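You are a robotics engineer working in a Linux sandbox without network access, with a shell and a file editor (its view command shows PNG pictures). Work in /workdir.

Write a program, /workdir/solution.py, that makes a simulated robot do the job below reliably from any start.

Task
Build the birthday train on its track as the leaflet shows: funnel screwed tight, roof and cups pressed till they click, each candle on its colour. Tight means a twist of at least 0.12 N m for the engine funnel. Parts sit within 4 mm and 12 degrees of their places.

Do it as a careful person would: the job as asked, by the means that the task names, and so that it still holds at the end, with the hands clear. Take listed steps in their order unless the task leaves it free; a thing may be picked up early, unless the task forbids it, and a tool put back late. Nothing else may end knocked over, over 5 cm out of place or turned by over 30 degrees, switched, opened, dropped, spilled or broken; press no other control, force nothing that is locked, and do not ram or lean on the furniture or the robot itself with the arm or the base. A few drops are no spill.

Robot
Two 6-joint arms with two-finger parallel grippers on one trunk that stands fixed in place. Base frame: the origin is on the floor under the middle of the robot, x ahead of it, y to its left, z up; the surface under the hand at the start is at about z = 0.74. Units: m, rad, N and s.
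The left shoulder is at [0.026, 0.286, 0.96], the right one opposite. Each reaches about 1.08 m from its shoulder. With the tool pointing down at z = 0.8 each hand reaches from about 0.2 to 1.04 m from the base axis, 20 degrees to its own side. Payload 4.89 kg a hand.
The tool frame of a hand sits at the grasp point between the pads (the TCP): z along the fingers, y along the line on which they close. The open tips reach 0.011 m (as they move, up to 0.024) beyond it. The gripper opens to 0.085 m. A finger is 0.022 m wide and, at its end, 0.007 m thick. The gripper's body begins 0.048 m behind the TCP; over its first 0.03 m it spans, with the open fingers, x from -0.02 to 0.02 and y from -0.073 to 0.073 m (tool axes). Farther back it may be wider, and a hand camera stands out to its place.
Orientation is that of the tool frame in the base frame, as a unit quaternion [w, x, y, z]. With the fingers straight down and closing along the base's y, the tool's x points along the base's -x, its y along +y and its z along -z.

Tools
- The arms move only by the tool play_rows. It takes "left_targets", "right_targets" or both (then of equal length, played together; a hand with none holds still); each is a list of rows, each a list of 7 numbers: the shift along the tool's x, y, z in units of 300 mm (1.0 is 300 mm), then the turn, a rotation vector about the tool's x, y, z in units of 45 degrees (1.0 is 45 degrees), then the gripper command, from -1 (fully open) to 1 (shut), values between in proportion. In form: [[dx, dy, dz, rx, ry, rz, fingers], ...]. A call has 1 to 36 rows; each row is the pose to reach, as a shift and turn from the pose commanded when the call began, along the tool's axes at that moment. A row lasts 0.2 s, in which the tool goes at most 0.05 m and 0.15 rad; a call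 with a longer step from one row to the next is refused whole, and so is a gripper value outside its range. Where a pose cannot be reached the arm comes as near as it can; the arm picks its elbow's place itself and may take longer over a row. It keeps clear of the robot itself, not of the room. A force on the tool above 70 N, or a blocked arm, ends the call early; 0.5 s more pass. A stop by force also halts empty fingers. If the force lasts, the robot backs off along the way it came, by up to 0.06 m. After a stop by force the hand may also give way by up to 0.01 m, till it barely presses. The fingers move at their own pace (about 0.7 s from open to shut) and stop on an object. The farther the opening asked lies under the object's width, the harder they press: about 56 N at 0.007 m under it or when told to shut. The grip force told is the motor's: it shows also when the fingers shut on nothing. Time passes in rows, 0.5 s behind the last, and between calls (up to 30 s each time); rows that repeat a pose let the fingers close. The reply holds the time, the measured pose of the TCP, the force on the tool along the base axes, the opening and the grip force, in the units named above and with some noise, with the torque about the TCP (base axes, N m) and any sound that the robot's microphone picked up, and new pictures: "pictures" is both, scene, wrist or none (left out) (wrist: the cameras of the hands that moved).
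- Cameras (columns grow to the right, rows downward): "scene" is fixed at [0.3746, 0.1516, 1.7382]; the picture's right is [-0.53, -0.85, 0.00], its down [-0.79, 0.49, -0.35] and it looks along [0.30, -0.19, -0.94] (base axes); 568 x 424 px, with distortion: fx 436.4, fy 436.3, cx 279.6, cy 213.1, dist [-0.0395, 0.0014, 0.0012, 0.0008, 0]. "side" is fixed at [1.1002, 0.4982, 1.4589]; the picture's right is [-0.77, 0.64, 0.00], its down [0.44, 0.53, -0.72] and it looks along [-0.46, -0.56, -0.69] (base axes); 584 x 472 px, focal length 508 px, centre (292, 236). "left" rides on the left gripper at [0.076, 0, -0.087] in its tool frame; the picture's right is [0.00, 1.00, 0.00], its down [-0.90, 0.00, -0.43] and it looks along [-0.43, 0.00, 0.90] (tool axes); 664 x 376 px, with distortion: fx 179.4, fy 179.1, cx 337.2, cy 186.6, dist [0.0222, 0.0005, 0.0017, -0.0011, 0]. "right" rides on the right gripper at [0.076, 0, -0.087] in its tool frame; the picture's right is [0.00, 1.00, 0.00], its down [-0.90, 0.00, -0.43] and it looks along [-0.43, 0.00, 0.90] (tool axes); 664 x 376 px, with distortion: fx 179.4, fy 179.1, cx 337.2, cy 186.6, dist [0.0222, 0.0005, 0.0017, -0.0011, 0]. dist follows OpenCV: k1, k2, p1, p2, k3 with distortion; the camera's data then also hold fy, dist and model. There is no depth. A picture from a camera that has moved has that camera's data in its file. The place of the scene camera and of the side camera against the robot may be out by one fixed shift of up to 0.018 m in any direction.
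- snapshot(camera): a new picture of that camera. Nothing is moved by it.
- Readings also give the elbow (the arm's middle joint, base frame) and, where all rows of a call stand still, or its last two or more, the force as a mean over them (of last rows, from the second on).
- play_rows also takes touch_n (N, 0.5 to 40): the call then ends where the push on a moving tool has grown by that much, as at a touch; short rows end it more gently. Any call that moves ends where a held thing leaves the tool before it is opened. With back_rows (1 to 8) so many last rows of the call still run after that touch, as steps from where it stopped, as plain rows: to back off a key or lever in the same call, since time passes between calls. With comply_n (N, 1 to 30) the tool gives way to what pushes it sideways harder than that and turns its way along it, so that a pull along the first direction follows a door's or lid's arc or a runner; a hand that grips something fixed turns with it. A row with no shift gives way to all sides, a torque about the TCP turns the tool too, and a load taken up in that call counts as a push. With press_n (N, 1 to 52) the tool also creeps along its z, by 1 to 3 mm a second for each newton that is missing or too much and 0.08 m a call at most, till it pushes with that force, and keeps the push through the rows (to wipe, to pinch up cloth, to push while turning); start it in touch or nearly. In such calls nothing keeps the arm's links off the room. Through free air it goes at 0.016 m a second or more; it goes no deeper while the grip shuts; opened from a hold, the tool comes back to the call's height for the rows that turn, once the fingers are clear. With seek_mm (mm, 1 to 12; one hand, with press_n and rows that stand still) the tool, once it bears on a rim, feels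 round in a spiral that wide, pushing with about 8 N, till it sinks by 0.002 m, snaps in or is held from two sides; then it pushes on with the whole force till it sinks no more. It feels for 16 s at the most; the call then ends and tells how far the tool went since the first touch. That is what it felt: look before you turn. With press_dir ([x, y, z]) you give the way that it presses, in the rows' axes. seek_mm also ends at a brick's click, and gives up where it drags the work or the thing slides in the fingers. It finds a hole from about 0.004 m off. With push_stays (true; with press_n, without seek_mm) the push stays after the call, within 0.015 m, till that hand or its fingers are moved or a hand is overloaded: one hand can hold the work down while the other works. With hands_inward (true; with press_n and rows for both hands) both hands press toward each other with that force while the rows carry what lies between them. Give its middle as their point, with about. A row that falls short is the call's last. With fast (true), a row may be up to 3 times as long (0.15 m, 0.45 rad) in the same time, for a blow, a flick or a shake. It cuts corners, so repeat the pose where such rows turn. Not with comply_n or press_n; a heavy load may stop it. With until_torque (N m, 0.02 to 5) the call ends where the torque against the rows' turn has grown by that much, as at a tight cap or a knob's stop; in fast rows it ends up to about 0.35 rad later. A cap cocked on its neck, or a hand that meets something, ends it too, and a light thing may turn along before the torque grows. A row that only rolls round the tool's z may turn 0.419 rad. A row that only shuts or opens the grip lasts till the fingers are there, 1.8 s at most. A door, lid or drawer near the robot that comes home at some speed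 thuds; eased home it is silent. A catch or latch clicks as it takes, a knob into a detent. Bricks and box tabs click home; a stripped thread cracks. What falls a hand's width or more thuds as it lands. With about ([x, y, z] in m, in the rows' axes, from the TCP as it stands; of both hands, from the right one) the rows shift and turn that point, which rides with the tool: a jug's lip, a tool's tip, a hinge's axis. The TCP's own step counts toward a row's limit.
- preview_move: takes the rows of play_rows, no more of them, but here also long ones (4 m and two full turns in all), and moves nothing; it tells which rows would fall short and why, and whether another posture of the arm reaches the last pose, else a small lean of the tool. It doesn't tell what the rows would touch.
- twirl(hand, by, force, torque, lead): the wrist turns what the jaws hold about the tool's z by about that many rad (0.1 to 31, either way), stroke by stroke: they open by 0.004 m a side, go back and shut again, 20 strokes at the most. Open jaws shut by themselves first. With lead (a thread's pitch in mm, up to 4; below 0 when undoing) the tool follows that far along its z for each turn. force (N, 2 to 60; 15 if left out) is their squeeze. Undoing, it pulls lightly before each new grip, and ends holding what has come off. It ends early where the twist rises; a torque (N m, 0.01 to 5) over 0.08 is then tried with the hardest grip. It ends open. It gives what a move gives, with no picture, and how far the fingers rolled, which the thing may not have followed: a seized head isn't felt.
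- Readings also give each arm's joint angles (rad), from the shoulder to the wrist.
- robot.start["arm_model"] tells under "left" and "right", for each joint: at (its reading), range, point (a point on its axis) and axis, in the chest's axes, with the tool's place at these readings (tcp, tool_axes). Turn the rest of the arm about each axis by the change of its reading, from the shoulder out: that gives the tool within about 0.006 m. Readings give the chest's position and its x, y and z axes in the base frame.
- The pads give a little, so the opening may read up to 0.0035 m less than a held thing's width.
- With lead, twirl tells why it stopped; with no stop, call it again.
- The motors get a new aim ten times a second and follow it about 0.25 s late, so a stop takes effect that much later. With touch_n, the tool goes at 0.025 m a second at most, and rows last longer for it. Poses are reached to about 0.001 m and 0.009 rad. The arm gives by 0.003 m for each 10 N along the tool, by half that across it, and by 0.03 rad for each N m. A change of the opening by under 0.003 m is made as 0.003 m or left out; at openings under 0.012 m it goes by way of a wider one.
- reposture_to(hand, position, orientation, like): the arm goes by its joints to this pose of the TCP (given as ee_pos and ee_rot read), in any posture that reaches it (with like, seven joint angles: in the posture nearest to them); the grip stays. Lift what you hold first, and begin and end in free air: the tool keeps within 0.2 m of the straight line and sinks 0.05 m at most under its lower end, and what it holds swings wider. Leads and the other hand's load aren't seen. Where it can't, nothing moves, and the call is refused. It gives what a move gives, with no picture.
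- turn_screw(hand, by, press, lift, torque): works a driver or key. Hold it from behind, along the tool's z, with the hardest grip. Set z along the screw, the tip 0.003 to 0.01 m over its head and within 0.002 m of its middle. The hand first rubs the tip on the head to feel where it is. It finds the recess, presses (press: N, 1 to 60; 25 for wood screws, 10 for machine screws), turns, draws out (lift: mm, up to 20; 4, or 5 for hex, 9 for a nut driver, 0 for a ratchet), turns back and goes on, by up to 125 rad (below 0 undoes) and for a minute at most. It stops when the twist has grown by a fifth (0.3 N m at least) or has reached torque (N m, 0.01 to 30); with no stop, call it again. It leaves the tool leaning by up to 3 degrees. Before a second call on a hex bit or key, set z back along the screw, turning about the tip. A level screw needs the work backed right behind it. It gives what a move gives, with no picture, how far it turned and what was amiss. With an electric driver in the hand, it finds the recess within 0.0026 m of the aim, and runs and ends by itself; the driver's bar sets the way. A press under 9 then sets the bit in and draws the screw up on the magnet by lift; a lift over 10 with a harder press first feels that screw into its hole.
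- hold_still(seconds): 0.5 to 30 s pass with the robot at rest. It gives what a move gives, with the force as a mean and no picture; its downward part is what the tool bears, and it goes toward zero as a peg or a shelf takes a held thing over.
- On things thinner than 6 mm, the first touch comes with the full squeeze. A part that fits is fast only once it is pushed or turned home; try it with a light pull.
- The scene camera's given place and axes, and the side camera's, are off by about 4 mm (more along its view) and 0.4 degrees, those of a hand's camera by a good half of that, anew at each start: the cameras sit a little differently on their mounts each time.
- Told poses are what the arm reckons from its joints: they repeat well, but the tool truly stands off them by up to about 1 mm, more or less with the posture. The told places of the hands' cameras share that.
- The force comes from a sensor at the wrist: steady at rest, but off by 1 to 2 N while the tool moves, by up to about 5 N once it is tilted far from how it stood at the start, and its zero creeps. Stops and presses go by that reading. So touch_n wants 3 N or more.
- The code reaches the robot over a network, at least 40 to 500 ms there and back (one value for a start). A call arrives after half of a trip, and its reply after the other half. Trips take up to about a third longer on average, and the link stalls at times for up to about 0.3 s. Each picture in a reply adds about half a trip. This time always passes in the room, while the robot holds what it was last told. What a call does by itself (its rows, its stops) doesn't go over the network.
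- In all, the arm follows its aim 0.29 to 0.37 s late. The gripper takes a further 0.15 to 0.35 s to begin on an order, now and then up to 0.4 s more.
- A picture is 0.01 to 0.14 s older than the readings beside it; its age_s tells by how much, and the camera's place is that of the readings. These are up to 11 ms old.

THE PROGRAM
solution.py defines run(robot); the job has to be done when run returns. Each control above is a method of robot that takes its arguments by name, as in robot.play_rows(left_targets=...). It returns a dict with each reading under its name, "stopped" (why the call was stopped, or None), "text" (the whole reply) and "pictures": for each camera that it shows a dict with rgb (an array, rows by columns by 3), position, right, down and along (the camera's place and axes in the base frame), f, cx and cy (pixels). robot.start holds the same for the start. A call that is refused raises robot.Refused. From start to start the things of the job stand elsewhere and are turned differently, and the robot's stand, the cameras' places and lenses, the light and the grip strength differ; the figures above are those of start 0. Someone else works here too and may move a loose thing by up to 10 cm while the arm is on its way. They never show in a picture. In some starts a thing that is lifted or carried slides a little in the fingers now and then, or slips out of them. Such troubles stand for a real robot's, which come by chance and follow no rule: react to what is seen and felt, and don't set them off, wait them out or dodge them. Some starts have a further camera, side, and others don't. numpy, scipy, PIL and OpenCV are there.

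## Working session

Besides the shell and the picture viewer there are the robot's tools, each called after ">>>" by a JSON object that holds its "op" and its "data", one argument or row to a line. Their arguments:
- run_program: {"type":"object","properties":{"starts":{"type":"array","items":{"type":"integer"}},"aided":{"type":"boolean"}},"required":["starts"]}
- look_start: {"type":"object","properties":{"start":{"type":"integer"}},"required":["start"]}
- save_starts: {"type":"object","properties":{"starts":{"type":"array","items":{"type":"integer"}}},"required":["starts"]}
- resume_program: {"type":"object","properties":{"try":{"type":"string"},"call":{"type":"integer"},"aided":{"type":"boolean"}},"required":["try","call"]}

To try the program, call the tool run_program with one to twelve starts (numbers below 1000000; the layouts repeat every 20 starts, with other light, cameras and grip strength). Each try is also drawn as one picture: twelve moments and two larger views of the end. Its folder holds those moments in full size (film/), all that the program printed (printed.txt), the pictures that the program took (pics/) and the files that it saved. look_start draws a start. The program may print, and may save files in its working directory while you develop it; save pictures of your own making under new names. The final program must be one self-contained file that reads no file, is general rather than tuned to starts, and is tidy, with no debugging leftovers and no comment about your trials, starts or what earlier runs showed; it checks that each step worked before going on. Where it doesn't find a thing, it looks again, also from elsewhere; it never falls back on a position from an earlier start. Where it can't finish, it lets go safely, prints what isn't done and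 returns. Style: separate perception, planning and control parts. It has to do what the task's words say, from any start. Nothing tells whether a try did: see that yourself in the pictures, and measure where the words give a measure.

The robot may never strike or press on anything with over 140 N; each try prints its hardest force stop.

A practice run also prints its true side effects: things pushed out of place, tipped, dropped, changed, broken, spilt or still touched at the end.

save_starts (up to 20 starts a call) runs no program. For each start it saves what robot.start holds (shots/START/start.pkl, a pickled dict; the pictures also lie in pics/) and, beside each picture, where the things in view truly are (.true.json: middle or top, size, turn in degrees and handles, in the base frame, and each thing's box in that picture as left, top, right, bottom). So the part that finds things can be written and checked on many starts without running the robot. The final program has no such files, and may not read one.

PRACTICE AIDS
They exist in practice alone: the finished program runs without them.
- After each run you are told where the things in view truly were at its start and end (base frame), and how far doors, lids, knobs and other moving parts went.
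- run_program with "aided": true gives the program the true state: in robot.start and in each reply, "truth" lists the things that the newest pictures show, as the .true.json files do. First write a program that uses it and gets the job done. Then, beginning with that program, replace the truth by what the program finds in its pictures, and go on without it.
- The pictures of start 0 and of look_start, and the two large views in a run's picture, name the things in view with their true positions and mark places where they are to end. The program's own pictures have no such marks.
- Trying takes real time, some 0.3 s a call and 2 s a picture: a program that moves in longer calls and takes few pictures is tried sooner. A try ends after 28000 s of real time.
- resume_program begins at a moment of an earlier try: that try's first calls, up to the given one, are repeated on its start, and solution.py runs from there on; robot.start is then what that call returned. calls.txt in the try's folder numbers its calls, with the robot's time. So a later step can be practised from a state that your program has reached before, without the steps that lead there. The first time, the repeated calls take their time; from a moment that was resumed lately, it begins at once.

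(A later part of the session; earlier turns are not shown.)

```bash
cd /workdir; cat src/a_geometry.py src/b1_gripper.py src/b_shapes.py
```

```text
"""Build the birthday train on its track, in the order of the leaflet.

The file has four layers:
  shapes      solid models of the kit and the gripper, made of convex pieces
  perception  finds these models in the pictures and measures their poses
  planning    arm kinematics, collision tests and the choice of grasps
  control     motions, insertions and the checks after each step

Lengths are in metres and poses are 4x4 matrices, except in the shape
definitions, which are in millimetres.
"""
import functools
import itertools
import re
from dataclasses import dataclass, field

import cv2
import numpy as np
from scipy.linalg import block_diag
from scipy.ndimage import distance_transform_edt
from scipy.spatial import ConvexHull
from scipy.spatial.transform import Rotation

MM = 0.001
DEG = np.pi / 180
UP = np.array([0.0, 0.0, 1.0])
TABLE_Z = 0.74


# =============================================================================
# Rigid motions
# =============================================================================

def pose(position=(0, 0, 0), rotation=None):
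    T = np.eye(4)
    T[:3, 3] = position
    if rotation is not None:
        T[:3, :3] = rotation
    return T


def turn(rotvec):
    return cv2.Rodrigues(np.asarray(rotvec, float))[0]


def turn_z(angle):
    return turn([0.0, 0.0, angle])


def rotvec_of(R):
    return Rotation.from_matrix(R[:3, :3]).as_rotvec()


def inverse(T):
    return pose(-T[:3, :3].T @ T[:3, 3], T[:3, :3].T)


def apply(T, points):
    return np.asarray(points, float) @ T[:3, :3].T + T[:3, 3]


def shifted(T, shift):
    return pose(T[:3, 3] + shift, T[:3, :3])


def raised(T, height):
    return shifted(T, height * UP)


def unit(v):
    return v / (np.linalg.norm(v, axis=-1, keepdims=True) + 1e-12)


def heading(T):
    return np.arctan2(T[1, 0], T[0, 0])


def wrap(angle, period=2 * np.pi):
    return (angle + period / 2) % period - period / 2


def angle_between(a, b):
    return np.arccos(np.clip(unit(a) @ unit(b), -1, 1))


def turn_onto(a, b):
    """The shortest rotation that takes direction a to direction b."""
    axis = np.cross(a, b)
    return turn((unit(axis) if np.linalg.norm(axis) > 1e-9 else np.array([1.0, 0, 0])) * angle_between(a, b))


def nudged(T, delta, about):
    """A pose after a small shift (delta[:3]) and a turn (delta[3:]) about a point."""
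    R = turn(delta[3:])
    return pose(about + R @ (T[:3, 3] - about) + delta[:3], R @ T[:3, :3])


# =============================================================================
# Shapes
# =============================================================================

HOLE = "hole"


class Piece:
    """A convex solid through a stack of rings (mm); of material HOLE, it is cut out."""

    def __init__(self, rings, material, smooth=False):
        self.rings = rings = np.asarray(rings, float) * MM
        self.material = material
        m, n, _ = rings.shape
        ahead = np.roll(rings, -1, 1)
        caps = np.cross(rings, ahead).sum(1)[[0, -1]]
        sides = np.cross(ahead[1:] - rings[:-1], rings[1:] - ahead[:-1]).reshape(-1, 3)
        on_face = np.vstack([rings[0, 0], rings[-1, 0], rings[:-1].reshape(-1, 3)])
        normals = np.vstack([caps, sides])
        normals /= np.linalg.norm(normals, axis=1, keepdims=True)
        normals *= np.sign(((on_face - rings.mean((0, 1))) * normals).sum(1))[:, None]
        self.normals, self.offsets = normals, (normals * on_face).sum(1)
        face = 2 + np.arange((m - 1) * n).reshape(m - 1, n)
        below = np.vstack([np.zeros(n, int), face]).ravel()
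        above = np.vstack([face, np.ones(n, int)]).ravel()
        self.starts = np.vstack([rings.reshape(-1, 3), rings[:-1].reshape(-1, 3)])
        self.ends = np.vstack([ahead.reshape(-1, 3), rings[1:].reshape(-1, 3)])
        self.left = normals[np.concatenate([below, np.roll(face, 1, 1).ravel()])]
        self.right = normals[np.concatenate([above, face.ravel()])]
        self.sharp = (self.left * self.right).sum(1) < np.cos(25 * DEG)
        if smooth:
            self.sharp[m * n:] = False


def ring(outline, level, axis="z"):
    """A flat outline at `level` along an axis; it lies in the two other axes, in their order."""
    return np.insert(np.asarray(outline, float), "xyz".index(axis), level, axis=1)


def prism(outline, low, high, material, axis="z", smooth=False):
    return Piece([ring(outline, low, axis), ring(outline, high, axis)], material, smooth)


def rectangle(x0, x1, y0, y1):
    return [(x0, y0), (x1, y0), (x1, y1), (x0, y1)]


def box(x0, x1, y0, y1, z0, z1, material):
    return prism(rectangle(x0, x1, y0, y1), z0, z1, material)


def arc(centre, radius, first, last, count):
    angles = np.linspace(first, last, count) * DEG
    return np.asarray(centre) + radius * np.stack([np.cos(angles), np.sin(angles)], 1)


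def lathe(profile, material, centre=(0, 0), axis="z", sides=24):
    """A round piece from its (radius, level) profile."""
    grow = 1 + (np.pi / sides) ** 2 / 3
    return Piece([ring(arc(centre, r * grow, 0, 360, sides + 1)[:-1], z, axis) for r, z in profile],
                 material, True)


def square_post(profile, material, x=0.0):
    """A square piece from its (half width, level) profile."""
    return Piece([ring(rectangle(x - h, x + h, -h, h), z) for h, z in profile], material)


def rounded_rectangle(x0, x1, y0, y1, r):
    return np.vstack([arc((x1 - r, y1 - r), r, 0, 90, 3), arc((x0 + r, y1 - r), r, 90, 180, 3),
                      arc((x0 + r, y0 + r), r, 180, 270, 3), arc((x1 - r, y0 + r), r, 270, 360, 3)])


class Solid:
    """A union of convex pieces less its holes."""

    def __init__(self, pieces):
        self.pieces = pieces = sorted(pieces, key=lambda p: p.material == HOLE)
        self.count = sum(p.material != HOLE for p in pieces)
        self.materials = np.array([p.material for p in pieces])
        for name in ("normals", "offsets", "starts", "ends", "left", "right", "sharp"):
            setattr(self, name, np.concatenate([getattr(p, name) for p in pieces]))
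        sizes = [len(p.offsets) for p in pieces]
        self.first_face = np.cumsum([0] + sizes[:-1])
        self.piece_of_face = np.repeat(np.arange(len(pieces)), sizes)
        self.edge_of_hole = np.repeat(self.materials == HOLE, [len(p.starts) for p in pieces])
        self.vertices = np.vstack([p.rings.reshape(-1, 3) for p in pieces[:self.count]])
        self.low, self.high = self.vertices.min(0), self.vertices.max(0)
        self.centre = (self.low + self.high) / 2
        self.radius = np.linalg.norm(self.vertices - self.centre, axis=1).max()

    def outline(self):
        """Points along all edges, a few millimetres apart."""
        points = np.vstack([np.linspace(a, b, 2 + min(int(np.linalg.norm(b - a) / (4 * MM)), 24))
                            for a, b in zip(self.starts[~self.edge_of_hole], self.ends[~self.edge_of_hole])])
        return points[np.unique(np.round(points / (2 * MM)), axis=0, return_index=True)[1]]

    def cast(self, origin, rays):
        """Distance, material and normal where unit rays from one origin first hit."""
        depth = np.full(len(rays), np.inf)
        material = np.full(len(rays), "", "U8")
        normal = np.zeros((len(rays), 3))
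        to_centre = self.centre - origin
        near = np.flatnonzero(to_centre @ to_centre - (rays @ to_centre) ** 2 < self.radius ** 2)
        if not len(near):
            return depth, material, normal
        slope = (rays[near] @ self.normals.T).astype(np.float32)
        slope[np.abs(slope) < 1e-9] = 1e-9
        reach = (self.offsets - self.normals @ origin).astype(np.float32) / slope
        entering = np.where(slope < 0, reach, np.float32(-9))
        enter = np.maximum.reduceat(entering, self.first_face, 1)
        leave = np.minimum.reduceat(np.where(slope > 0, reach, np.float32(9)), self.first_face, 1)
        start = enter[:, :self.count]
        inside = np.zeros(start.shape, bool)
        for _, k in itertools.product(range(2), range(self.count, len(self.pieces))):
            cut = (enter[:, k, None] < start + 0.02 * MM) & (start < leave[:, k, None])
            start = np.where(cut, leave[:, k, None], start)
            inside |= cut
        start = np.where((start < leave[:, :self.count] - 0.03 * MM) & (start > 0), start, np.inf)
        piece = start.argmin(1)
        rows = np.arange(len(near))
        face = np.where(self.piece_of_face == piece[:, None], entering, -99).argmax(1)
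        depth[near] = start[rows, piece]
        material[near] = np.where(inside[rows, piece], HOLE, self.materials[piece])
        material[np.isinf(depth)] = ""
        normal[near] = self.normals[face]
        return depth, material, normal

    def distance(self, points):
        """A lower bound of each point's distance from the solid, holes taken as filled."""
        planes = points @ self.normals.T - self.offsets
        return np.maximum.reduceat(planes, self.first_face, 1)[:, :self.count].min(1)

    def is_near(self, points, margin):
        points = points[((points > self.low - margin) & (points < self.high + margin)).all(1)]
        return len(points) > 0 and self.distance(points).min() < margin

    def resting_on(self, down):
        """The pose in which the solid lies on a level with its side in direction `down`."""
        planes = ConvexHull(self.vertices).equations
        plane = planes[np.argmax(planes[:, :3] @ down / -(planes[:, :3] @ self.centre + planes[:, 3]))]
        return pose(-plane[3] * UP, turn_onto(plane[:3], -UP))


def lowest(solid, T):
    return (solid.vertices @ T[2, :3]).min() + T[2, 3]


def highest(solid, T):
    return (solid.vertices @ T[2, :3]).max() + T[2, 3]


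def touches(solid, T, others, margin):
    """Whether a solid comes within a margin of any of some (solid, pose) pairs."""
    back = inverse(T)
    for other, other_pose in others:
        relative = back @ other_pose
        middle = apply(relative, other.centre)
        if np.linalg.norm(middle - np.clip(middle, solid.low, solid.high)) > other.radius + margin:
            continue
        if (solid.is_near(apply(relative, other.outline), margin)
                or other.is_near(apply(inverse(relative), solid.outline), margin)):
            return True
    return False


def tip_of(gap):
    """How far the fingertips reach beyond the TCP at an opening."""
    return np.sqrt(0.0575 ** 2 - (gap / 2 - 0.0057) ** 2) - 0.033


def finger_pieces(gap_mm, grow):
    g, tip = gap_mm / 2, tip_of(gap_mm * MM) / MM
    pieces = [box(-20 - grow, 20 + grow, -74, 74, -100, -48 + grow, "black")]
    for s in (-1, 1):
        inner = s * (g - grow / 3)
        pieces += [
            box(-11 - grow, 11 + grow, inner, s * (g + 7 + grow), tip - 38, tip + grow, "black"),
            box(-8 - grow, 8 + grow, s * (g + 5), s * (g + 14 + grow), tip - 38, tip - 5 + grow, "black"),
            prism([(inner, tip - 37 + grow), (s * (g + 31 + grow), tip - 42 + grow),
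                   (s * (72 + grow), -60), (s * min(g - grow, 5), -60)], -19 - grow, 19 + grow, "black", "x")]
    return pieces


@functools.lru_cache(None)
def finger_shapes(gap_mm, grow=3):
    """What the fingers hide from the hand's own camera, in the tool frame."""
    return Solid(finger_pieces(gap_mm, grow))


@functools.lru_cache(None)
def hand_shape(gap_mm):
    """The whole hand with its camera and wrist, in the tool frame."""
    return Solid(finger_pieces(gap_mm, 0) + [
        lathe([(42, -215), (42, -98)], "black", sides=8), lathe([(60, -300), (60, -200)], "black", sides=8),
        box(-57, -20, -17, 17, -122, -84, "black"), box(20, 97, -28, 28, -120, -80, "black")])


# Every part has its origin at the bottom, with x toward the rear of the train.

def running_gear(half_length, axles, colour):
    """Wheels, the eye in front and the pin behind."""
    end = half_length + 12
    tongue = np.vstack([arc((-end, 0), 7.4, 90, 270, 9), [(-half_length, -7.4), (-half_length, 7.4)]])
    pieces = [prism(tongue, 15.3, 20.7, "wood", smooth=True),
              lathe([(3.9, 15.3), (3.9, 20.7)], HOLE, (-end, 0), sides=16),
              box(half_length, end + 6.9, -6.8, 6.8, 8, 13.5, "wood"),
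              lathe([(3, 13.5), (3, 25.4), (1.7, 26.9)], "wood", (end, 0), sides=12)]
    for x, s in itertools.product(axles, (-1, 1)):
        rim = [(9.7, s * 18.9), (10.4, s * 19.7), (10.4, s * 22.7), (9.7, s * 23.5)]
        pieces += [lathe(rim, colour, (x, 10.5), "y", 16),
                   lathe([(3, s * 17), (3, s * 24.5)], "wood", (x, 10.5), "y", 8)]
    return pieces


def wagon_pieces(colour):
    return [box(-28, 28, -17, 17, 8, 28, colour),
            lathe([(9.2, 17), (9.2, 28)], HOLE)] + running_gear(28, (-16, 16), "white")


def chassis_pieces():
    return [box(-49.7, 49.7, -16.7, 16.7, 8.8, 21.7, "black"),
            square_post([(5.1, 21.7), (5.1, 49.6), (3.6, 51.6)], "wood", -22),
            lathe([(3, 51.6), (3, 61.4)], "steel", (-22, 0), sides=12),
            square_post([(5.1, 21.7), (5.1, 59.3), (3.6, 61.3)], "wood", 32),
            lathe([(3, 61.3), (3, 67), (2.2, 68)], "wood", (32, 0), sides=12),
            ] + running_gear(50, (-34, 0, 34), "red")


def boiler_pieces():
    barrel = np.vstack([arc((0, 15.15), 16.45, -67, 67, 9), arc((0, 15.15), 16.45, 113, 247, 9)])
    return [prism(barrel, -27.7, 34.7, "red", "x", True),
            square_post([(5.3, 0), (5.3, 30.3)], HOLE),
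            lathe([(5.45, 30.3), (5.45, 34.8), (2.45, 37.8)], "brass", (24, 0), sides=16),
            lathe([(7.8, -29.8), (7.8, -27.7)], "brass", (0, 15.15), "x", 16)]


def cab_pieces():
    window = rounded_rectangle(-8.1, 8.1, 18.4, 34.8, 2.5)
    return [prism(rounded_rectangle(-16.9, 16.9, -16.9, 16.9, 1.5), 0, 40.1, "blue", smooth=True),
            square_post([(5.35, 0), (5.35, 40.1)], HOLE),
            ] + [prism(window, s * 16, s * 17, "cream", axis, True) for axis in "xy" for s in (-1, 1)]


def roof_pieces():
    return [prism(rounded_rectangle(-21, 21, -21, 21, 1.5), 0, 8, "red", smooth=True),
            square_post([(20.5, 8), (13.5, 15)], "red")]


def funnel_pieces():
    return [lathe([(8.85, 0), (8.85, 12.4)], "black"),
            lathe([(8.85, 12.4), (12.7, 21.5), (12.7, 29.25)], "black")]


def cup_pieces():
    return [lathe([(7.75, 0), (8.75, 1), (8.75, 10.8)], "brass"),
            lathe([(13.5, 10.8), (13.5, 18.65)], "brass"),
            lathe([(6.7, 3), (6.7, 18.65)], HOLE)]


def candle_pieces(colour):
    return [lathe([(5.1, 0), (5.9, 0.8), (5.9, 63.6), (1.5, 70)], colour, sides=16)]


def sun_pieces():
    middle = (0, 66.3)
    tips, dips = arc(middle, 25.6, 90, 450, 11), arc(middle, 18.8, 72, 432, 11)
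    outlines = [rectangle(-9.85, 9.85, 0, 60)] + [[middle, dips[k], tips[k], dips[k + 1]] for k in range(10)]
    return [prism(outline, -3.8, 3.8, "orange", "y") for outline in outlines]


def number_pieces():
    outlines = [rectangle(-9.65, 9.65, 0, 30), rectangle(-0.9, 9.65, 30, 92), rectangle(-28.85, 18.6, 44.55, 54),
                [(-28.85, 54), (-18.1, 54), (-0.9, 79.8), (-0.9, 92), (-4, 92)]]
    return [prism(outline, -3.7, 3.7, "green", "y") for outline in outlines]


TRACK_SLOTS = [(112, 54.9, 11), (300.5, 54.9, 11)]
CANDLE_HOLES = [(x, 0, 5) for x in (-63, -21, 21, 63)]
FIGURE_HOLES = [(x, 0, 5) for x in (-35, 35)]


def track_pieces():
    """The origin is under the buffer's pin."""
    strips = [(-37.45, -24.6, "wood"), (-24.6, -17.1, "groove"), (-17.1, 17.1, "wood"),
              (17.1, 24.6, "groove"), (24.6, 69.8, "wood")]
    return [box(-14, 462, y0, y1, 0, 13.95, material) for y0, y1, material in strips] + [
        box(-14, 462, 39.8, 69.8, 13.95, 25, "maple"),
        box(-11.6, 6.5, -9.75, 9.75, 13.95, 25, "red"),
        lathe([(3, 25), (3, 36.6), (1.7, 38.1)], "wood", sides=12),
    ] + [box(x - 10.3, x + 10.3, y - 4.3, y + 4.3, z, 25, HOLE) for x, y, z in TRACK_SLOTS]


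def candle_rack_pieces():
    return [prism(rounded_rectangle(-84.6, 84.6, -21.9, 21.9, 3), 0, 23, "wood", smooth=True)] + [
        lathe([(6.85, z), (6.85, 23)], HOLE, (x, y), sides=16) for x, y, z in CANDLE_HOLES]


def figure_rack_pieces():
    return [prism(rounded_rectangle(-64.8, 64.8, -17.9, 17.9, 3), 0, 23.2, "wood", smooth=True)] + [
        box(x - 11, x + 11, -4.5, 4.5, z, 23.2, HOLE) for x, _, z in FIGURE_HOLES]


LEAFLET_LEAN = turn([-30.4 * DEG, 0, 0])
LEAFLET_WAGONS = [(321, 41), (347, 41), (373, 41), (399, 41)]
LEAFLET_FIGURES = [(143, 68), (199, 62)]


def on_leaflet(outline, behind=0.0):
    return ring(outline, behind, "y") @ LEAFLET_LEAN.T


def print_pieces():
    """The two large pictures of the finished train, by which the leaflet is found."""
    outlines = rectangle(263.3, 418.5, 28.9, 64.6), [(99, 42), (243, 22), (251, 45), (108, 64)]
    return [Piece([on_leaflet(outline, -0.2), on_leaflet(outline)], "print") for outline in outlines]


def leaflet_pieces():
    """The sheet and the room that its stand takes behind it."""
    sheet = rectangle(-4, 438, 0, 313)
    return [Piece([on_leaflet(sheet), on_leaflet(sheet, 15)], "paper"),
            prism([(3, 0), (190, 0), (110, 182)], 0, 434, "paper", "x")]


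@dataclass(frozen=True)
class Grip:
    """The pads close along `axis` on a point of a part; their tips pass it by `depth` (mm)."""
    point: tuple
    axis: str
    width: float
    depth: float
    penalty: float = 0.0


class Kind:
    """What all things of one sort share; `turns` is the order of their symmetry about z."""

    def __init__(self, pieces, colour, turns=1, grips=(), falls=(), coupling=0):
        self.coupling = coupling * MM
        self.solid, self.colour, self.turns, self.grips = Solid(pieces), colour, turns, grips
        self.symmetries = [pose(rotation=turn_z(2 * np.pi * k / turns)) for k in range(turns)]
        self.rests = [np.eye(4)] + [self.solid.resting_on(down) for down in falls]


ROUND = 24
SIDES, ENDS, TOP = [(0, 1, 0), (0, -1, 0)], [(1, 0, 0), (-1, 0, 0)], [(0, 0, 1)]
WAGON_COLOURS = ("pink", "teal", "yellow", "purple")

TRACK = Kind(track_pieces(), "wood")
LEAFLET = Kind(leaflet_pieces(), "paper")
LEAFLET_PRINTS = Solid(print_pieces())
CANDLE_RACK = Kind(candle_rack_pieces(), "wood", 2)
FIGURE_RACK = Kind(figure_rack_pieces(), "wood", 2)
CHASSIS_GRIPS = [Grip((0, 0, 15), "y", 47, 5)] + [
    Grip(post, axis, 10.2, 8, 2) for post in ((-22, 0, 38), (32, 0, 46)) for axis in "xy"]
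BOILER_GRIPS = [Grip((3, 0, 15), "y", 33, 7), Grip((2.7, 0, 15), "x", 64, 7, 1.5)] + [
    Grip((x, 0, 15), "y", 33, 7, 2) for x in (-17, 24)]
WAGON_GRIPS = [Grip((0, 0, 15), "y", 47, 5), Grip((0, 0, 25), "y", 34, 2, 2)] + [
    Grip((0, y, z), "x", 56, 2, 3) for y in (-15, 15) for z in (11, 25)]
CAB_GRIPS = [Grip((0, 0, 28), "y", 34, 9), Grip((0, 0, 15), "y", 34, 6, 1.5)]
ROOF_GRIPS = [Grip((0, 0, 5), "y", 42, 2.5), Grip((0, 0, 5), "y", 42, 0.8, 1)]
FUNNEL_GRIPS = [Grip((0, 0, 25), "y", 25.6, 6), Grip((0, 0, 6), "y", 17.7, 4, 2)]
CUP_GRIPS = [Grip((0, 0, 15), "y", 27, 2), Grip((0, 0, 5), "y", 17.5, 3, 2)]
CANDLE_GRIPS = [Grip((0, 0, 52), "y", 12, 8)]
SUN_GRIPS = [Grip((0, 0, 70), "y", 8, 8), Grip((0, 0, 66), "x", 48.7, 11, 1.5), Grip((0, 2, 32), "x", 19.7, 2, 4)]
NUMBER_GRIPS = [Grip((2, 0, 74), "y", 8, 8), Grip((-5.1, 0, 49), "x", 47.5, 7, 2.5)] + [
    Grip((0, y, 22), "x", 19.3, 2, 4) for y in (-2, 2)]

CHASSIS = Kind(chassis_pieces(), "black", 1, CHASSIS_GRIPS, SIDES, 62)
BOILER = Kind(boiler_pieces(), "red", 1, BOILER_GRIPS, SIDES + ENDS + TOP)
CAB = Kind(cab_pieces(), "blue", 4, CAB_GRIPS, ENDS[:1] + TOP)
ROOF = Kind(roof_pieces(), "red", 4, ROOF_GRIPS, ENDS[:1] + TOP)
FUNNEL = Kind(funnel_pieces(), "black", ROUND, FUNNEL_GRIPS, ENDS[:1] + TOP)
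CUP = Kind(cup_pieces(), "brass", ROUND, CUP_GRIPS, [(1, 0, 0), (1, 0, 0.4)] + TOP)
SUN = Kind(sun_pieces(), "orange", 2, SUN_GRIPS, SIDES[:1])
NUMBER = Kind(number_pieces(), "green", 1, NUMBER_GRIPS, SIDES)
WAGONS = {colour: Kind(wagon_pieces(colour), colour, 1, WAGON_GRIPS, SIDES + TOP, 40) for colour in WAGON_COLOURS}
CANDLES = {colour: Kind(candle_pieces(colour), colour, ROUND, CANDLE_GRIPS, ENDS[:1]) for colour in WAGON_COLOURS}
```

```bash
cd /workdir; cat src/f_planning.py
```

```text
# =============================================================================
# Planning: reach, routes and grasps
# =============================================================================

FULL_GAP = 0.085
MAX_ROLL = 2.9
MAX_TILT = 62 * DEG
LINK_RADIUS = 0.065
UNFINISHED = 30


class Setback(Exception):
    """Something did not go as it should; the step can be tried again."""


class Arm:
    """The reach of a six-joint arm. A tool pose is also given by position, direction and roll."""

    def __init__(self, model, chest):
        points, axes = apply(chest, model["point"]), np.array(model["axis"]) @ chest[:3, :3].T
        self.base = points[0]
        self.span = sum(np.linalg.norm(np.cross(points[b] - points[a], axes[1])) for a, b in ((1, 3), (3, 4)))
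        self.offset = (points[6] - points[0]) @ axes[1]
        self.link = abs((points[6] - points[4]) @ axes[5])
        self.hand_length = abs((apply(chest, model["tcp"]) - points[5]) @ axes[6])

    def wrist(self, position, direction):
        """The reach that is left, the direction of the wrist's link, and the wrist's two first joints."""
        centre = position - self.hand_length * direction
        x, y, z = centre - self.base
        radial = np.sqrt(max(x * x + y * y - self.offset ** 2, 1e-6))
        pan = np.arctan2(y, x) - np.arctan2(self.offset, radial)
        out, across = np.array([np.cos(pan), np.sin(pan), 0]), np.array([-np.sin(pan), np.cos(pan), 0])
        link = unit((direction @ out) * UP - direction[2] * out)
        joint = centre - self.link * link
        slack = self.span - np.hypot(radial - self.link * link @ out, z - self.link * link[2])
        return slack, link, np.array([joint, joint - self.offset * across])

    def slack_and_roll(self, T):
        slack, link, _ = self.wrist(T[:3, 3], T[:3, 2])
        return slack, np.arctan2(-link @ T[:3, 1], -link @ T[:3, 0])

    def tool_pose(self, position, direction=-UP, roll=0.0):
        """The pose, drawn in toward the shoulder as far as it takes to reach it."""
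        position = np.array(position, float)
        for _ in range(4):
            slack, link, _ = self.wrist(position, direction)
            if slack > 3 * MM:
                break
            position += unit((self.base - position) * (1, 1, 0)) * (6 * MM - slack)
        x = turn(-roll * direction) @ -link
        return pose(position, np.column_stack([x, np.cross(direction, x), direction]))

    def within_reach(self, T):
        return self.tool_pose(T[:3, 3], T[:3, 2], self.slack_and_roll(T)[1])

    def between(self, A, B, step):
        """Poses from A (left out) to B that do not cross the stop of the last joint."""
        rolls = [self.slack_and_roll(T)[1] for T in (A, B)]
        swing = abs(rolls[1] - rolls[0]) + angle_between(A[:3, 2], B[:3, 2])
        count = 1 + int(max(np.linalg.norm(B[:3, 3] - A[:3, 3]), swing / 7) / step)
        poses = []
        for share in np.linspace(0, 1, count + 1)[1:]:
            mix = A + share * (B - A)
            poses.append(self.tool_pose(mix[:3, 3], unit(mix[:3, 2]), rolls[0] + share * (rolls[1] - rolls[0])))
        return poses

    def is_clear(self, T, gap, obstacles, margin, load=None, floor=1.5 * MM):
        """Whether the arm reaches a pose, with hand, wrist and load away from everything."""
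        slack, _, joints = self.wrist(T[:3, 3], T[:3, 2])
        if slack < 2 * MM or joints[:, 2].min() < TABLE_Z + 0.1 + LINK_RADIUS:
            return False
        if any(solid.is_near(apply(inverse(P), joints), LINK_RADIUS) for solid, P in obstacles if solid.radius > 0.15):
            return False
        moving = [(hand_shape(round(gap / MM)), T)] + ([(load.solid, T @ load.local)] if load else [])
        return not any(lowest(solid, P) < TABLE_Z + floor or touches(solid, P, obstacles, margin) for solid, P in moving)

    def route(self, start, goal, gap, obstacles, load=None):
        """The corners of the lowest clear way up, across and down. An empty hand stays above any loose thing."""
        far = np.linalg.norm((goal - start)[:2, 3]) > 0.12
        floor = 0.085 if far and not load else 0.012
        levels = min(start[2, 3], goal[2, 3]) + np.array([0, 0.02, 0.04, 0.06, 0.09, 0.12, 0.16, 0.22, 0.3])
        for margin, back, level in itertools.product((14 * MM, 4 * MM), (0, 0.15), levels):
            A, B = (raised(T, max(level - T[2, 3], 0)) for T in (start, goal))
            corners = [A] + [shifted(T, (-back, 0, 0)) for T in (A, B) if back] + [B]
            across = (T for a, b in zip(corners, corners[1:]) for T in self.between(a, b, 0.02))
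            upright = self.between(start, A, 0.02)[:-1] + self.between(B, goal, 0.02)
            if (all(self.is_clear(T, gap, obstacles, margin, load, floor) for T in across)
                    and all(self.is_clear(T, gap, obstacles, 0, load, 0) for T in upright)):
                return corners + [goal]
        raise Setback("there is no clear way for the hand")


@dataclass(eq=False)
class Grasp:
    """The tool's pose in a part's frame."""
    solid: Solid
    grip: Grip
    tool: np.ndarray
    penalty: float

    @property
    def width(self):
        return self.grip.width * MM

    @property
    def pivot(self):
        """The middle of the pads' contact, in the tool frame."""
        return apply(inverse(self.tool), np.array(self.grip.point) * MM)

    def is_sound(self):
        """Whether nothing else of the part stands in the way of the closing fingers."""
        return not touches(hand_shape(round(self.grip.width + 3)), self.tool, [(self.solid, np.eye(4))], 0.1 * MM)


@functools.lru_cache(None)
def grasps_of(kind):
    """Each grip from all sides, with the pads' middle or, as it may take near the table, with a corner."""
    grasps = []
    for grip in kind.grips:
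        k = "xyz".index(grip.axis)
        contacts = (0, grip.depth, 0), (-8.5, min(grip.depth, 2), 4), (8.5, min(grip.depth, 2), 4)
        for angle, side, (aside, depth, penalty) in itertools.product(np.arange(0, 360, 10) * DEG, (1, -1), contacts):
            y = side * np.eye(3)[k]
            z = turn(y * angle) @ np.eye(3)[(k + 1) % 3]
            position = (grip.point + aside * np.cross(y, z) + depth * z) * MM - tip_of(grip.width * MM) * z
            grasps.append(Grasp(kind.solid, grip, pose(position, np.column_stack([np.cross(y, z), y, z])),
                                grip.penalty + penalty))
    return sorted(grasps, key=lambda grasp: grasp.penalty)


def backed(tool, height):
    """A tool pose drawn up by some height, in the plane of its pads."""
    up = UP - tool[:3, 1] * tool[2, 1]
    return shifted(tool, height * up / up[2])


def clear_height(solid, T, obstacles):
    """How far a part has to rise to be free of what it sits in."""
    return next((h for h in np.arange(2, 100, 2) * MM if not touches(solid, raised(T, h), obstacles, 0.1 * MM)), 0.1)


@dataclass
class Hold:
    """One way to hold a part where it is or will be: `part` is its pose, turned within its symmetry."""
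    cost: float
    part: np.ndarray
    tool: np.ndarray
    lift: float
    opening: float = 0.0


class Station:
    """A pose of a part, and the ways in which the hands can hold it there."""

    def __init__(self, part, T, obstacles, plays, max_tilt=MAX_TILT):
        self.part, self.obstacles, self.plays, self.max_tilt = part, obstacles, plays, max_tilt
        self.poses = T @ np.array(part.kind.symmetries)
        self.lift = clear_height(part.solid, T, obstacles) + 14 * MM
        self.options, self.checked = {}, {}

    def holds(self, hand, grasp):
        """The holds within reach, cheapest first."""
        key = hand, grasp
        if key not in self.options:
            holds = []
            tools = self.poses @ grasp.tool
            tilts = np.arccos(np.clip(-tools[:, 2, 2], -1, 1))
            steep = (tilts < self.max_tilt) & (np.abs(tools[:, 2, 1]) < 0.7)
            for T, tool, tilt in zip(self.poses[steep], tools[steep], tilts[steep]):
                slack, roll = hand.arm.slack_and_roll(raised(tool, self.lift))
                if slack > 4 * MM and abs(roll) < MAX_ROLL:
                    cost = (tilt / (20 * DEG)) ** 2 + 2 * max(-tool[2, 0], 0) + 0.05 * roll ** 2
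                    cost += 20 * max(0.04 - slack, 0) - slack - 0.5 * hand.is_above(tool) + 20 * tool[2, 1] ** 2
                    holds.append(Hold(cost, T, tool, self.lift))
            self.options[key] = sorted(holds, key=lambda hold: hold.cost)
        return self.options[key]

    def clear_hold(self, hand, grasp):
        """The cheapest hold with room for the open fingers, or None."""
        key = hand, grasp
        if key not in self.checked:
            tries = [(hold.cost + penalty, hold, grasp.width + 2 * play, margin)
                     for hold in self.holds(hand, grasp) for play, margin, penalty in self.plays]
            self.checked[key] = next((Hold(cost, hold.part, hold.tool, hold.lift, gap)
                                      for cost, hold, gap, margin in sorted(tries, key=lambda t: t[0])
                                      if self.has_room(hand.arm, hold, grasp.width, gap, margin)), None)
        return self.checked[key]

    def has_room(self, arm, hold, width, gap, margin):
        way = [(backed(hold.tool, h), g) for h, g in ((0, gap), (0, width), (0.02, gap), (self.lift, gap))]
        return (gap <= FULL_GAP and all(arm.is_clear(T, g, self.obstacles, margin) for T, g in way)
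                and not any(touches(hand_shape(round(gap / MM)), backed(hold.tool, h), [(self.part.solid, hold.part)], MM)
                            for h in (0, 0.01, 0.02)))


@dataclass
class Step:
    """A part goes to a `seat` on a base or the table; a vehicle's eye goes over the pin of the one `ahead`.

    A part that stops less than `play` above its seat has not caught on a rim.
    """
    part: Thing
    base: Thing
    seat: np.ndarray
    play: float = 7 * MM
    finish: str = "rest"
    ahead: Thing = None
    seated: bool = False
    done: bool = False

    @property
    def references(self):
        return [thing for thing in (self.base, self.ahead) if thing]

    def goal(self):
        seat = self.seat.copy()
        if self.ahead:
            pin = apply(inverse(self.base.pose) @ self.ahead.pose, (self.ahead.kind.coupling, 0, 0))
            coupled = pin[0] + self.part.kind.coupling
            seat[:2, 3] = np.clip(seat[0, 3], coupled - 0.25 * MM, coupled + 0.25 * MM), 0.6 * pin[1]
        return self.base.pose @ seat if self.base else seat


def at(*point_mm):
    return pose(np.array(point_mm) * MM)


def steps_of(world, wagon_colours, figure_colours):
    """The steps of the leaflet, in its order."""
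    track, chassis = world.track, world.chassis
    wagons = [world.wagons[colour] for colour in wagon_colours]
    steps = [Step(chassis, track, at(62, 0, 11), 2 * MM),
             Step(world.cab, chassis, at(32, 0, 22), 5 * MM, "slide"),
             Step(world.boiler, chassis, at(-22, 0, 22), 5 * MM, "slide"),
             Step(world.funnel, chassis, at(-22, 0, 52.3), 4.5 * MM, "screw"),
             Step(world.roof, chassis, at(32, 0, 62), 3.5 * MM, "click")]
    steps += [Step(wagon, track, at(164 + 80 * k, 0, 11), 2 * MM, ahead=ahead)
              for k, (wagon, ahead) in enumerate(zip(wagons, [chassis] + wagons))]
    steps += [Step(cup, wagon, at(0, 0, 17.2), 4 * MM, "click") for cup, wagon in zip(world.cups, wagons)]
    steps += [Step(world.candles[colour], cup, at(0, 0, 3)) for colour, cup in zip(wagon_colours, world.cups)]
    figures = [Step(world.figures[colour], track, at(*slot)) for colour, slot in zip(figure_colours, TRACK_SLOTS)]
    return steps + figures[::-1]


@dataclass
class Transfer:
    """One hand takes a part and carries out a step with it."""
    cost: float
    step: Step
    hand: object
    grasp: Grasp
    pick: Hold
    place: Hold


class Planner:
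    """Chooses hand and grasp, with a stopover where no one grasp serves at both ends."""

    # The play of the open fingers, the margin to other things, and what such a tight fit costs.
    TAKING = (9 * MM, 6 * MM, 0.0), (5 * MM, 3 * MM, 0.7), (3 * MM, 1 * MM, 2.5)
    LEAVING = (4 * MM, 1.2 * MM, 0.0), (2.5 * MM, 0.8 * MM, 1.0)

    def __init__(self, world, hands):
        self.world, self.hands = world, hands

    def station(self, step, plays):
        max_tilt = 2 * DEG if step.finish == "screw" else MAX_TILT
        return Station(step.part, step.goal(), self.world.solids(step.part), plays, max_tilt)

    def direct(self, source, target, step, limit=np.inf):
        """The cheapest transfer from one station to another with a single grasp, if it costs under a limit."""
        best = None
        for penalty, grasps in itertools.groupby(grasps_of(step.part.kind), lambda grasp: grasp.penalty):
            if penalty - 1 > limit:
                break
            pairs = [(source.holds(hand, grasp)[0].cost + target.holds(hand, grasp)[0].cost + penalty, hand, grasp)
                     for grasp in grasps for hand in self.hands
                     if source.holds(hand, grasp) and target.holds(hand, grasp)]
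            for bound, hand, grasp in sorted(pairs, key=lambda pair: pair[0]):
                pick = bound < limit and grasp.is_sound and source.clear_hold(hand, grasp)
                place = pick and target.clear_hold(hand, grasp)
                if place and pick.cost + place.cost + penalty < limit:
                    limit = pick.cost + place.cost + penalty
                    best = Transfer(limit, step, hand, grasp, pick, place)
        return best

    def pressing(self, part):
        """A hand, and the pose in which its shut fingertips touch the top of a part."""
        top, others = apply(part.pose, (0, 0, part.solid.high[2])), self.world.solids(part)
        for tilt, hand in itertools.product((0, 10, 20), sorted(self.hands, key=lambda h: np.linalg.norm(h.pose[:3, 3] - top))):
            direction = -UP + np.tan(tilt * DEG) * unit((top - hand.arm.base) * (1, 1, 0))
            for roll in (hand.arm.slack_and_roll(hand.pose)[1], 0, 0.8, -0.8, 1.6, -1.6):
                T = hand.arm.tool_pose(top - tip_of(0) * unit(direction), unit(direction), roll)
                if (np.linalg.norm(apply(T, (0, 0, tip_of(0))) - top) < 1 * MM
                        and all(hand.arm.is_clear(raised(T, h), 0, others, 1 * MM) for h in (0, 15 * MM))):
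                    return hand, T
        raise Setback(f"the {part.name} cannot be pressed")

    def free_spot(self, part, near):
        """A roomy place on the table near a point."""
        spots = np.array(list(itertools.product(np.arange(0.4, 0.8, 0.02), np.arange(-0.4, 0.41, 0.02), [TABLE_Z + 0.01])))
        room = np.min([solid.distance(apply(inverse(T), spots)) for solid, T in self.world.solids(part)], axis=0)
        rank = np.linalg.norm(spots[:, :2] - near, axis=1) + 8 * np.maximum(part.solid.radius + 0.045 - room, 0)
        return spots[rank.argmin()]

    def stopovers(self, part):
        """Steps that only put a part down, each with what that costs."""
        world, kind = self.world, part.kind
        if part in world.figures.values():
            for slot in TRACK_SLOTS:
                step = Step(part, world.track, at(*slot))
                if all(np.linalg.norm((f.pose - step.goal())[:3, 3]) > 0.02 for f in world.figures.values() if f.known):
                    yield 2, step
        for y in (0, np.clip(part.middle[1], -0.2, 0.2)):
            spot = self.free_spot(part, (0.58, y))
            for rest in [rest for rest in kind.rests if rest[2, 2] > part.pose[2, 2] - 0.3]:
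                tall = highest(part.solid, rest) > 0.069
                for T in list(poses_at(kind, rest, spot))[::2]:
                    yield 10 if tall else 3, Step(part, None, T)

    def plan(self, step):
        """The next transfer that brings a step nearer."""
        part = step.part
        source = Station(part, part.pose, self.world.solids(part), self.TAKING)
        target = self.station(step, self.LEAVING)
        best = self.direct(source, target, step)
        limit = best.cost if best else np.inf
        for extra, stopover in self.stopovers(part) if limit > 6 else ():
            station = self.station(stopover, self.TAKING)
            first = self.direct(source, station, stopover, limit - extra)
            if first:
                unfinished = UNFINISHED * (2 - stopover.seat[2, 2])
                second = self.direct(station, target, step, min(limit - extra - first.cost, unfinished))
                total = first.cost + extra + (second.cost if second else unfinished)
                if total < limit:
                    best, limit = first, total
        if not best:
            raise Setback(f"no grasp brings the {part.name} to its place")
        return best
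```

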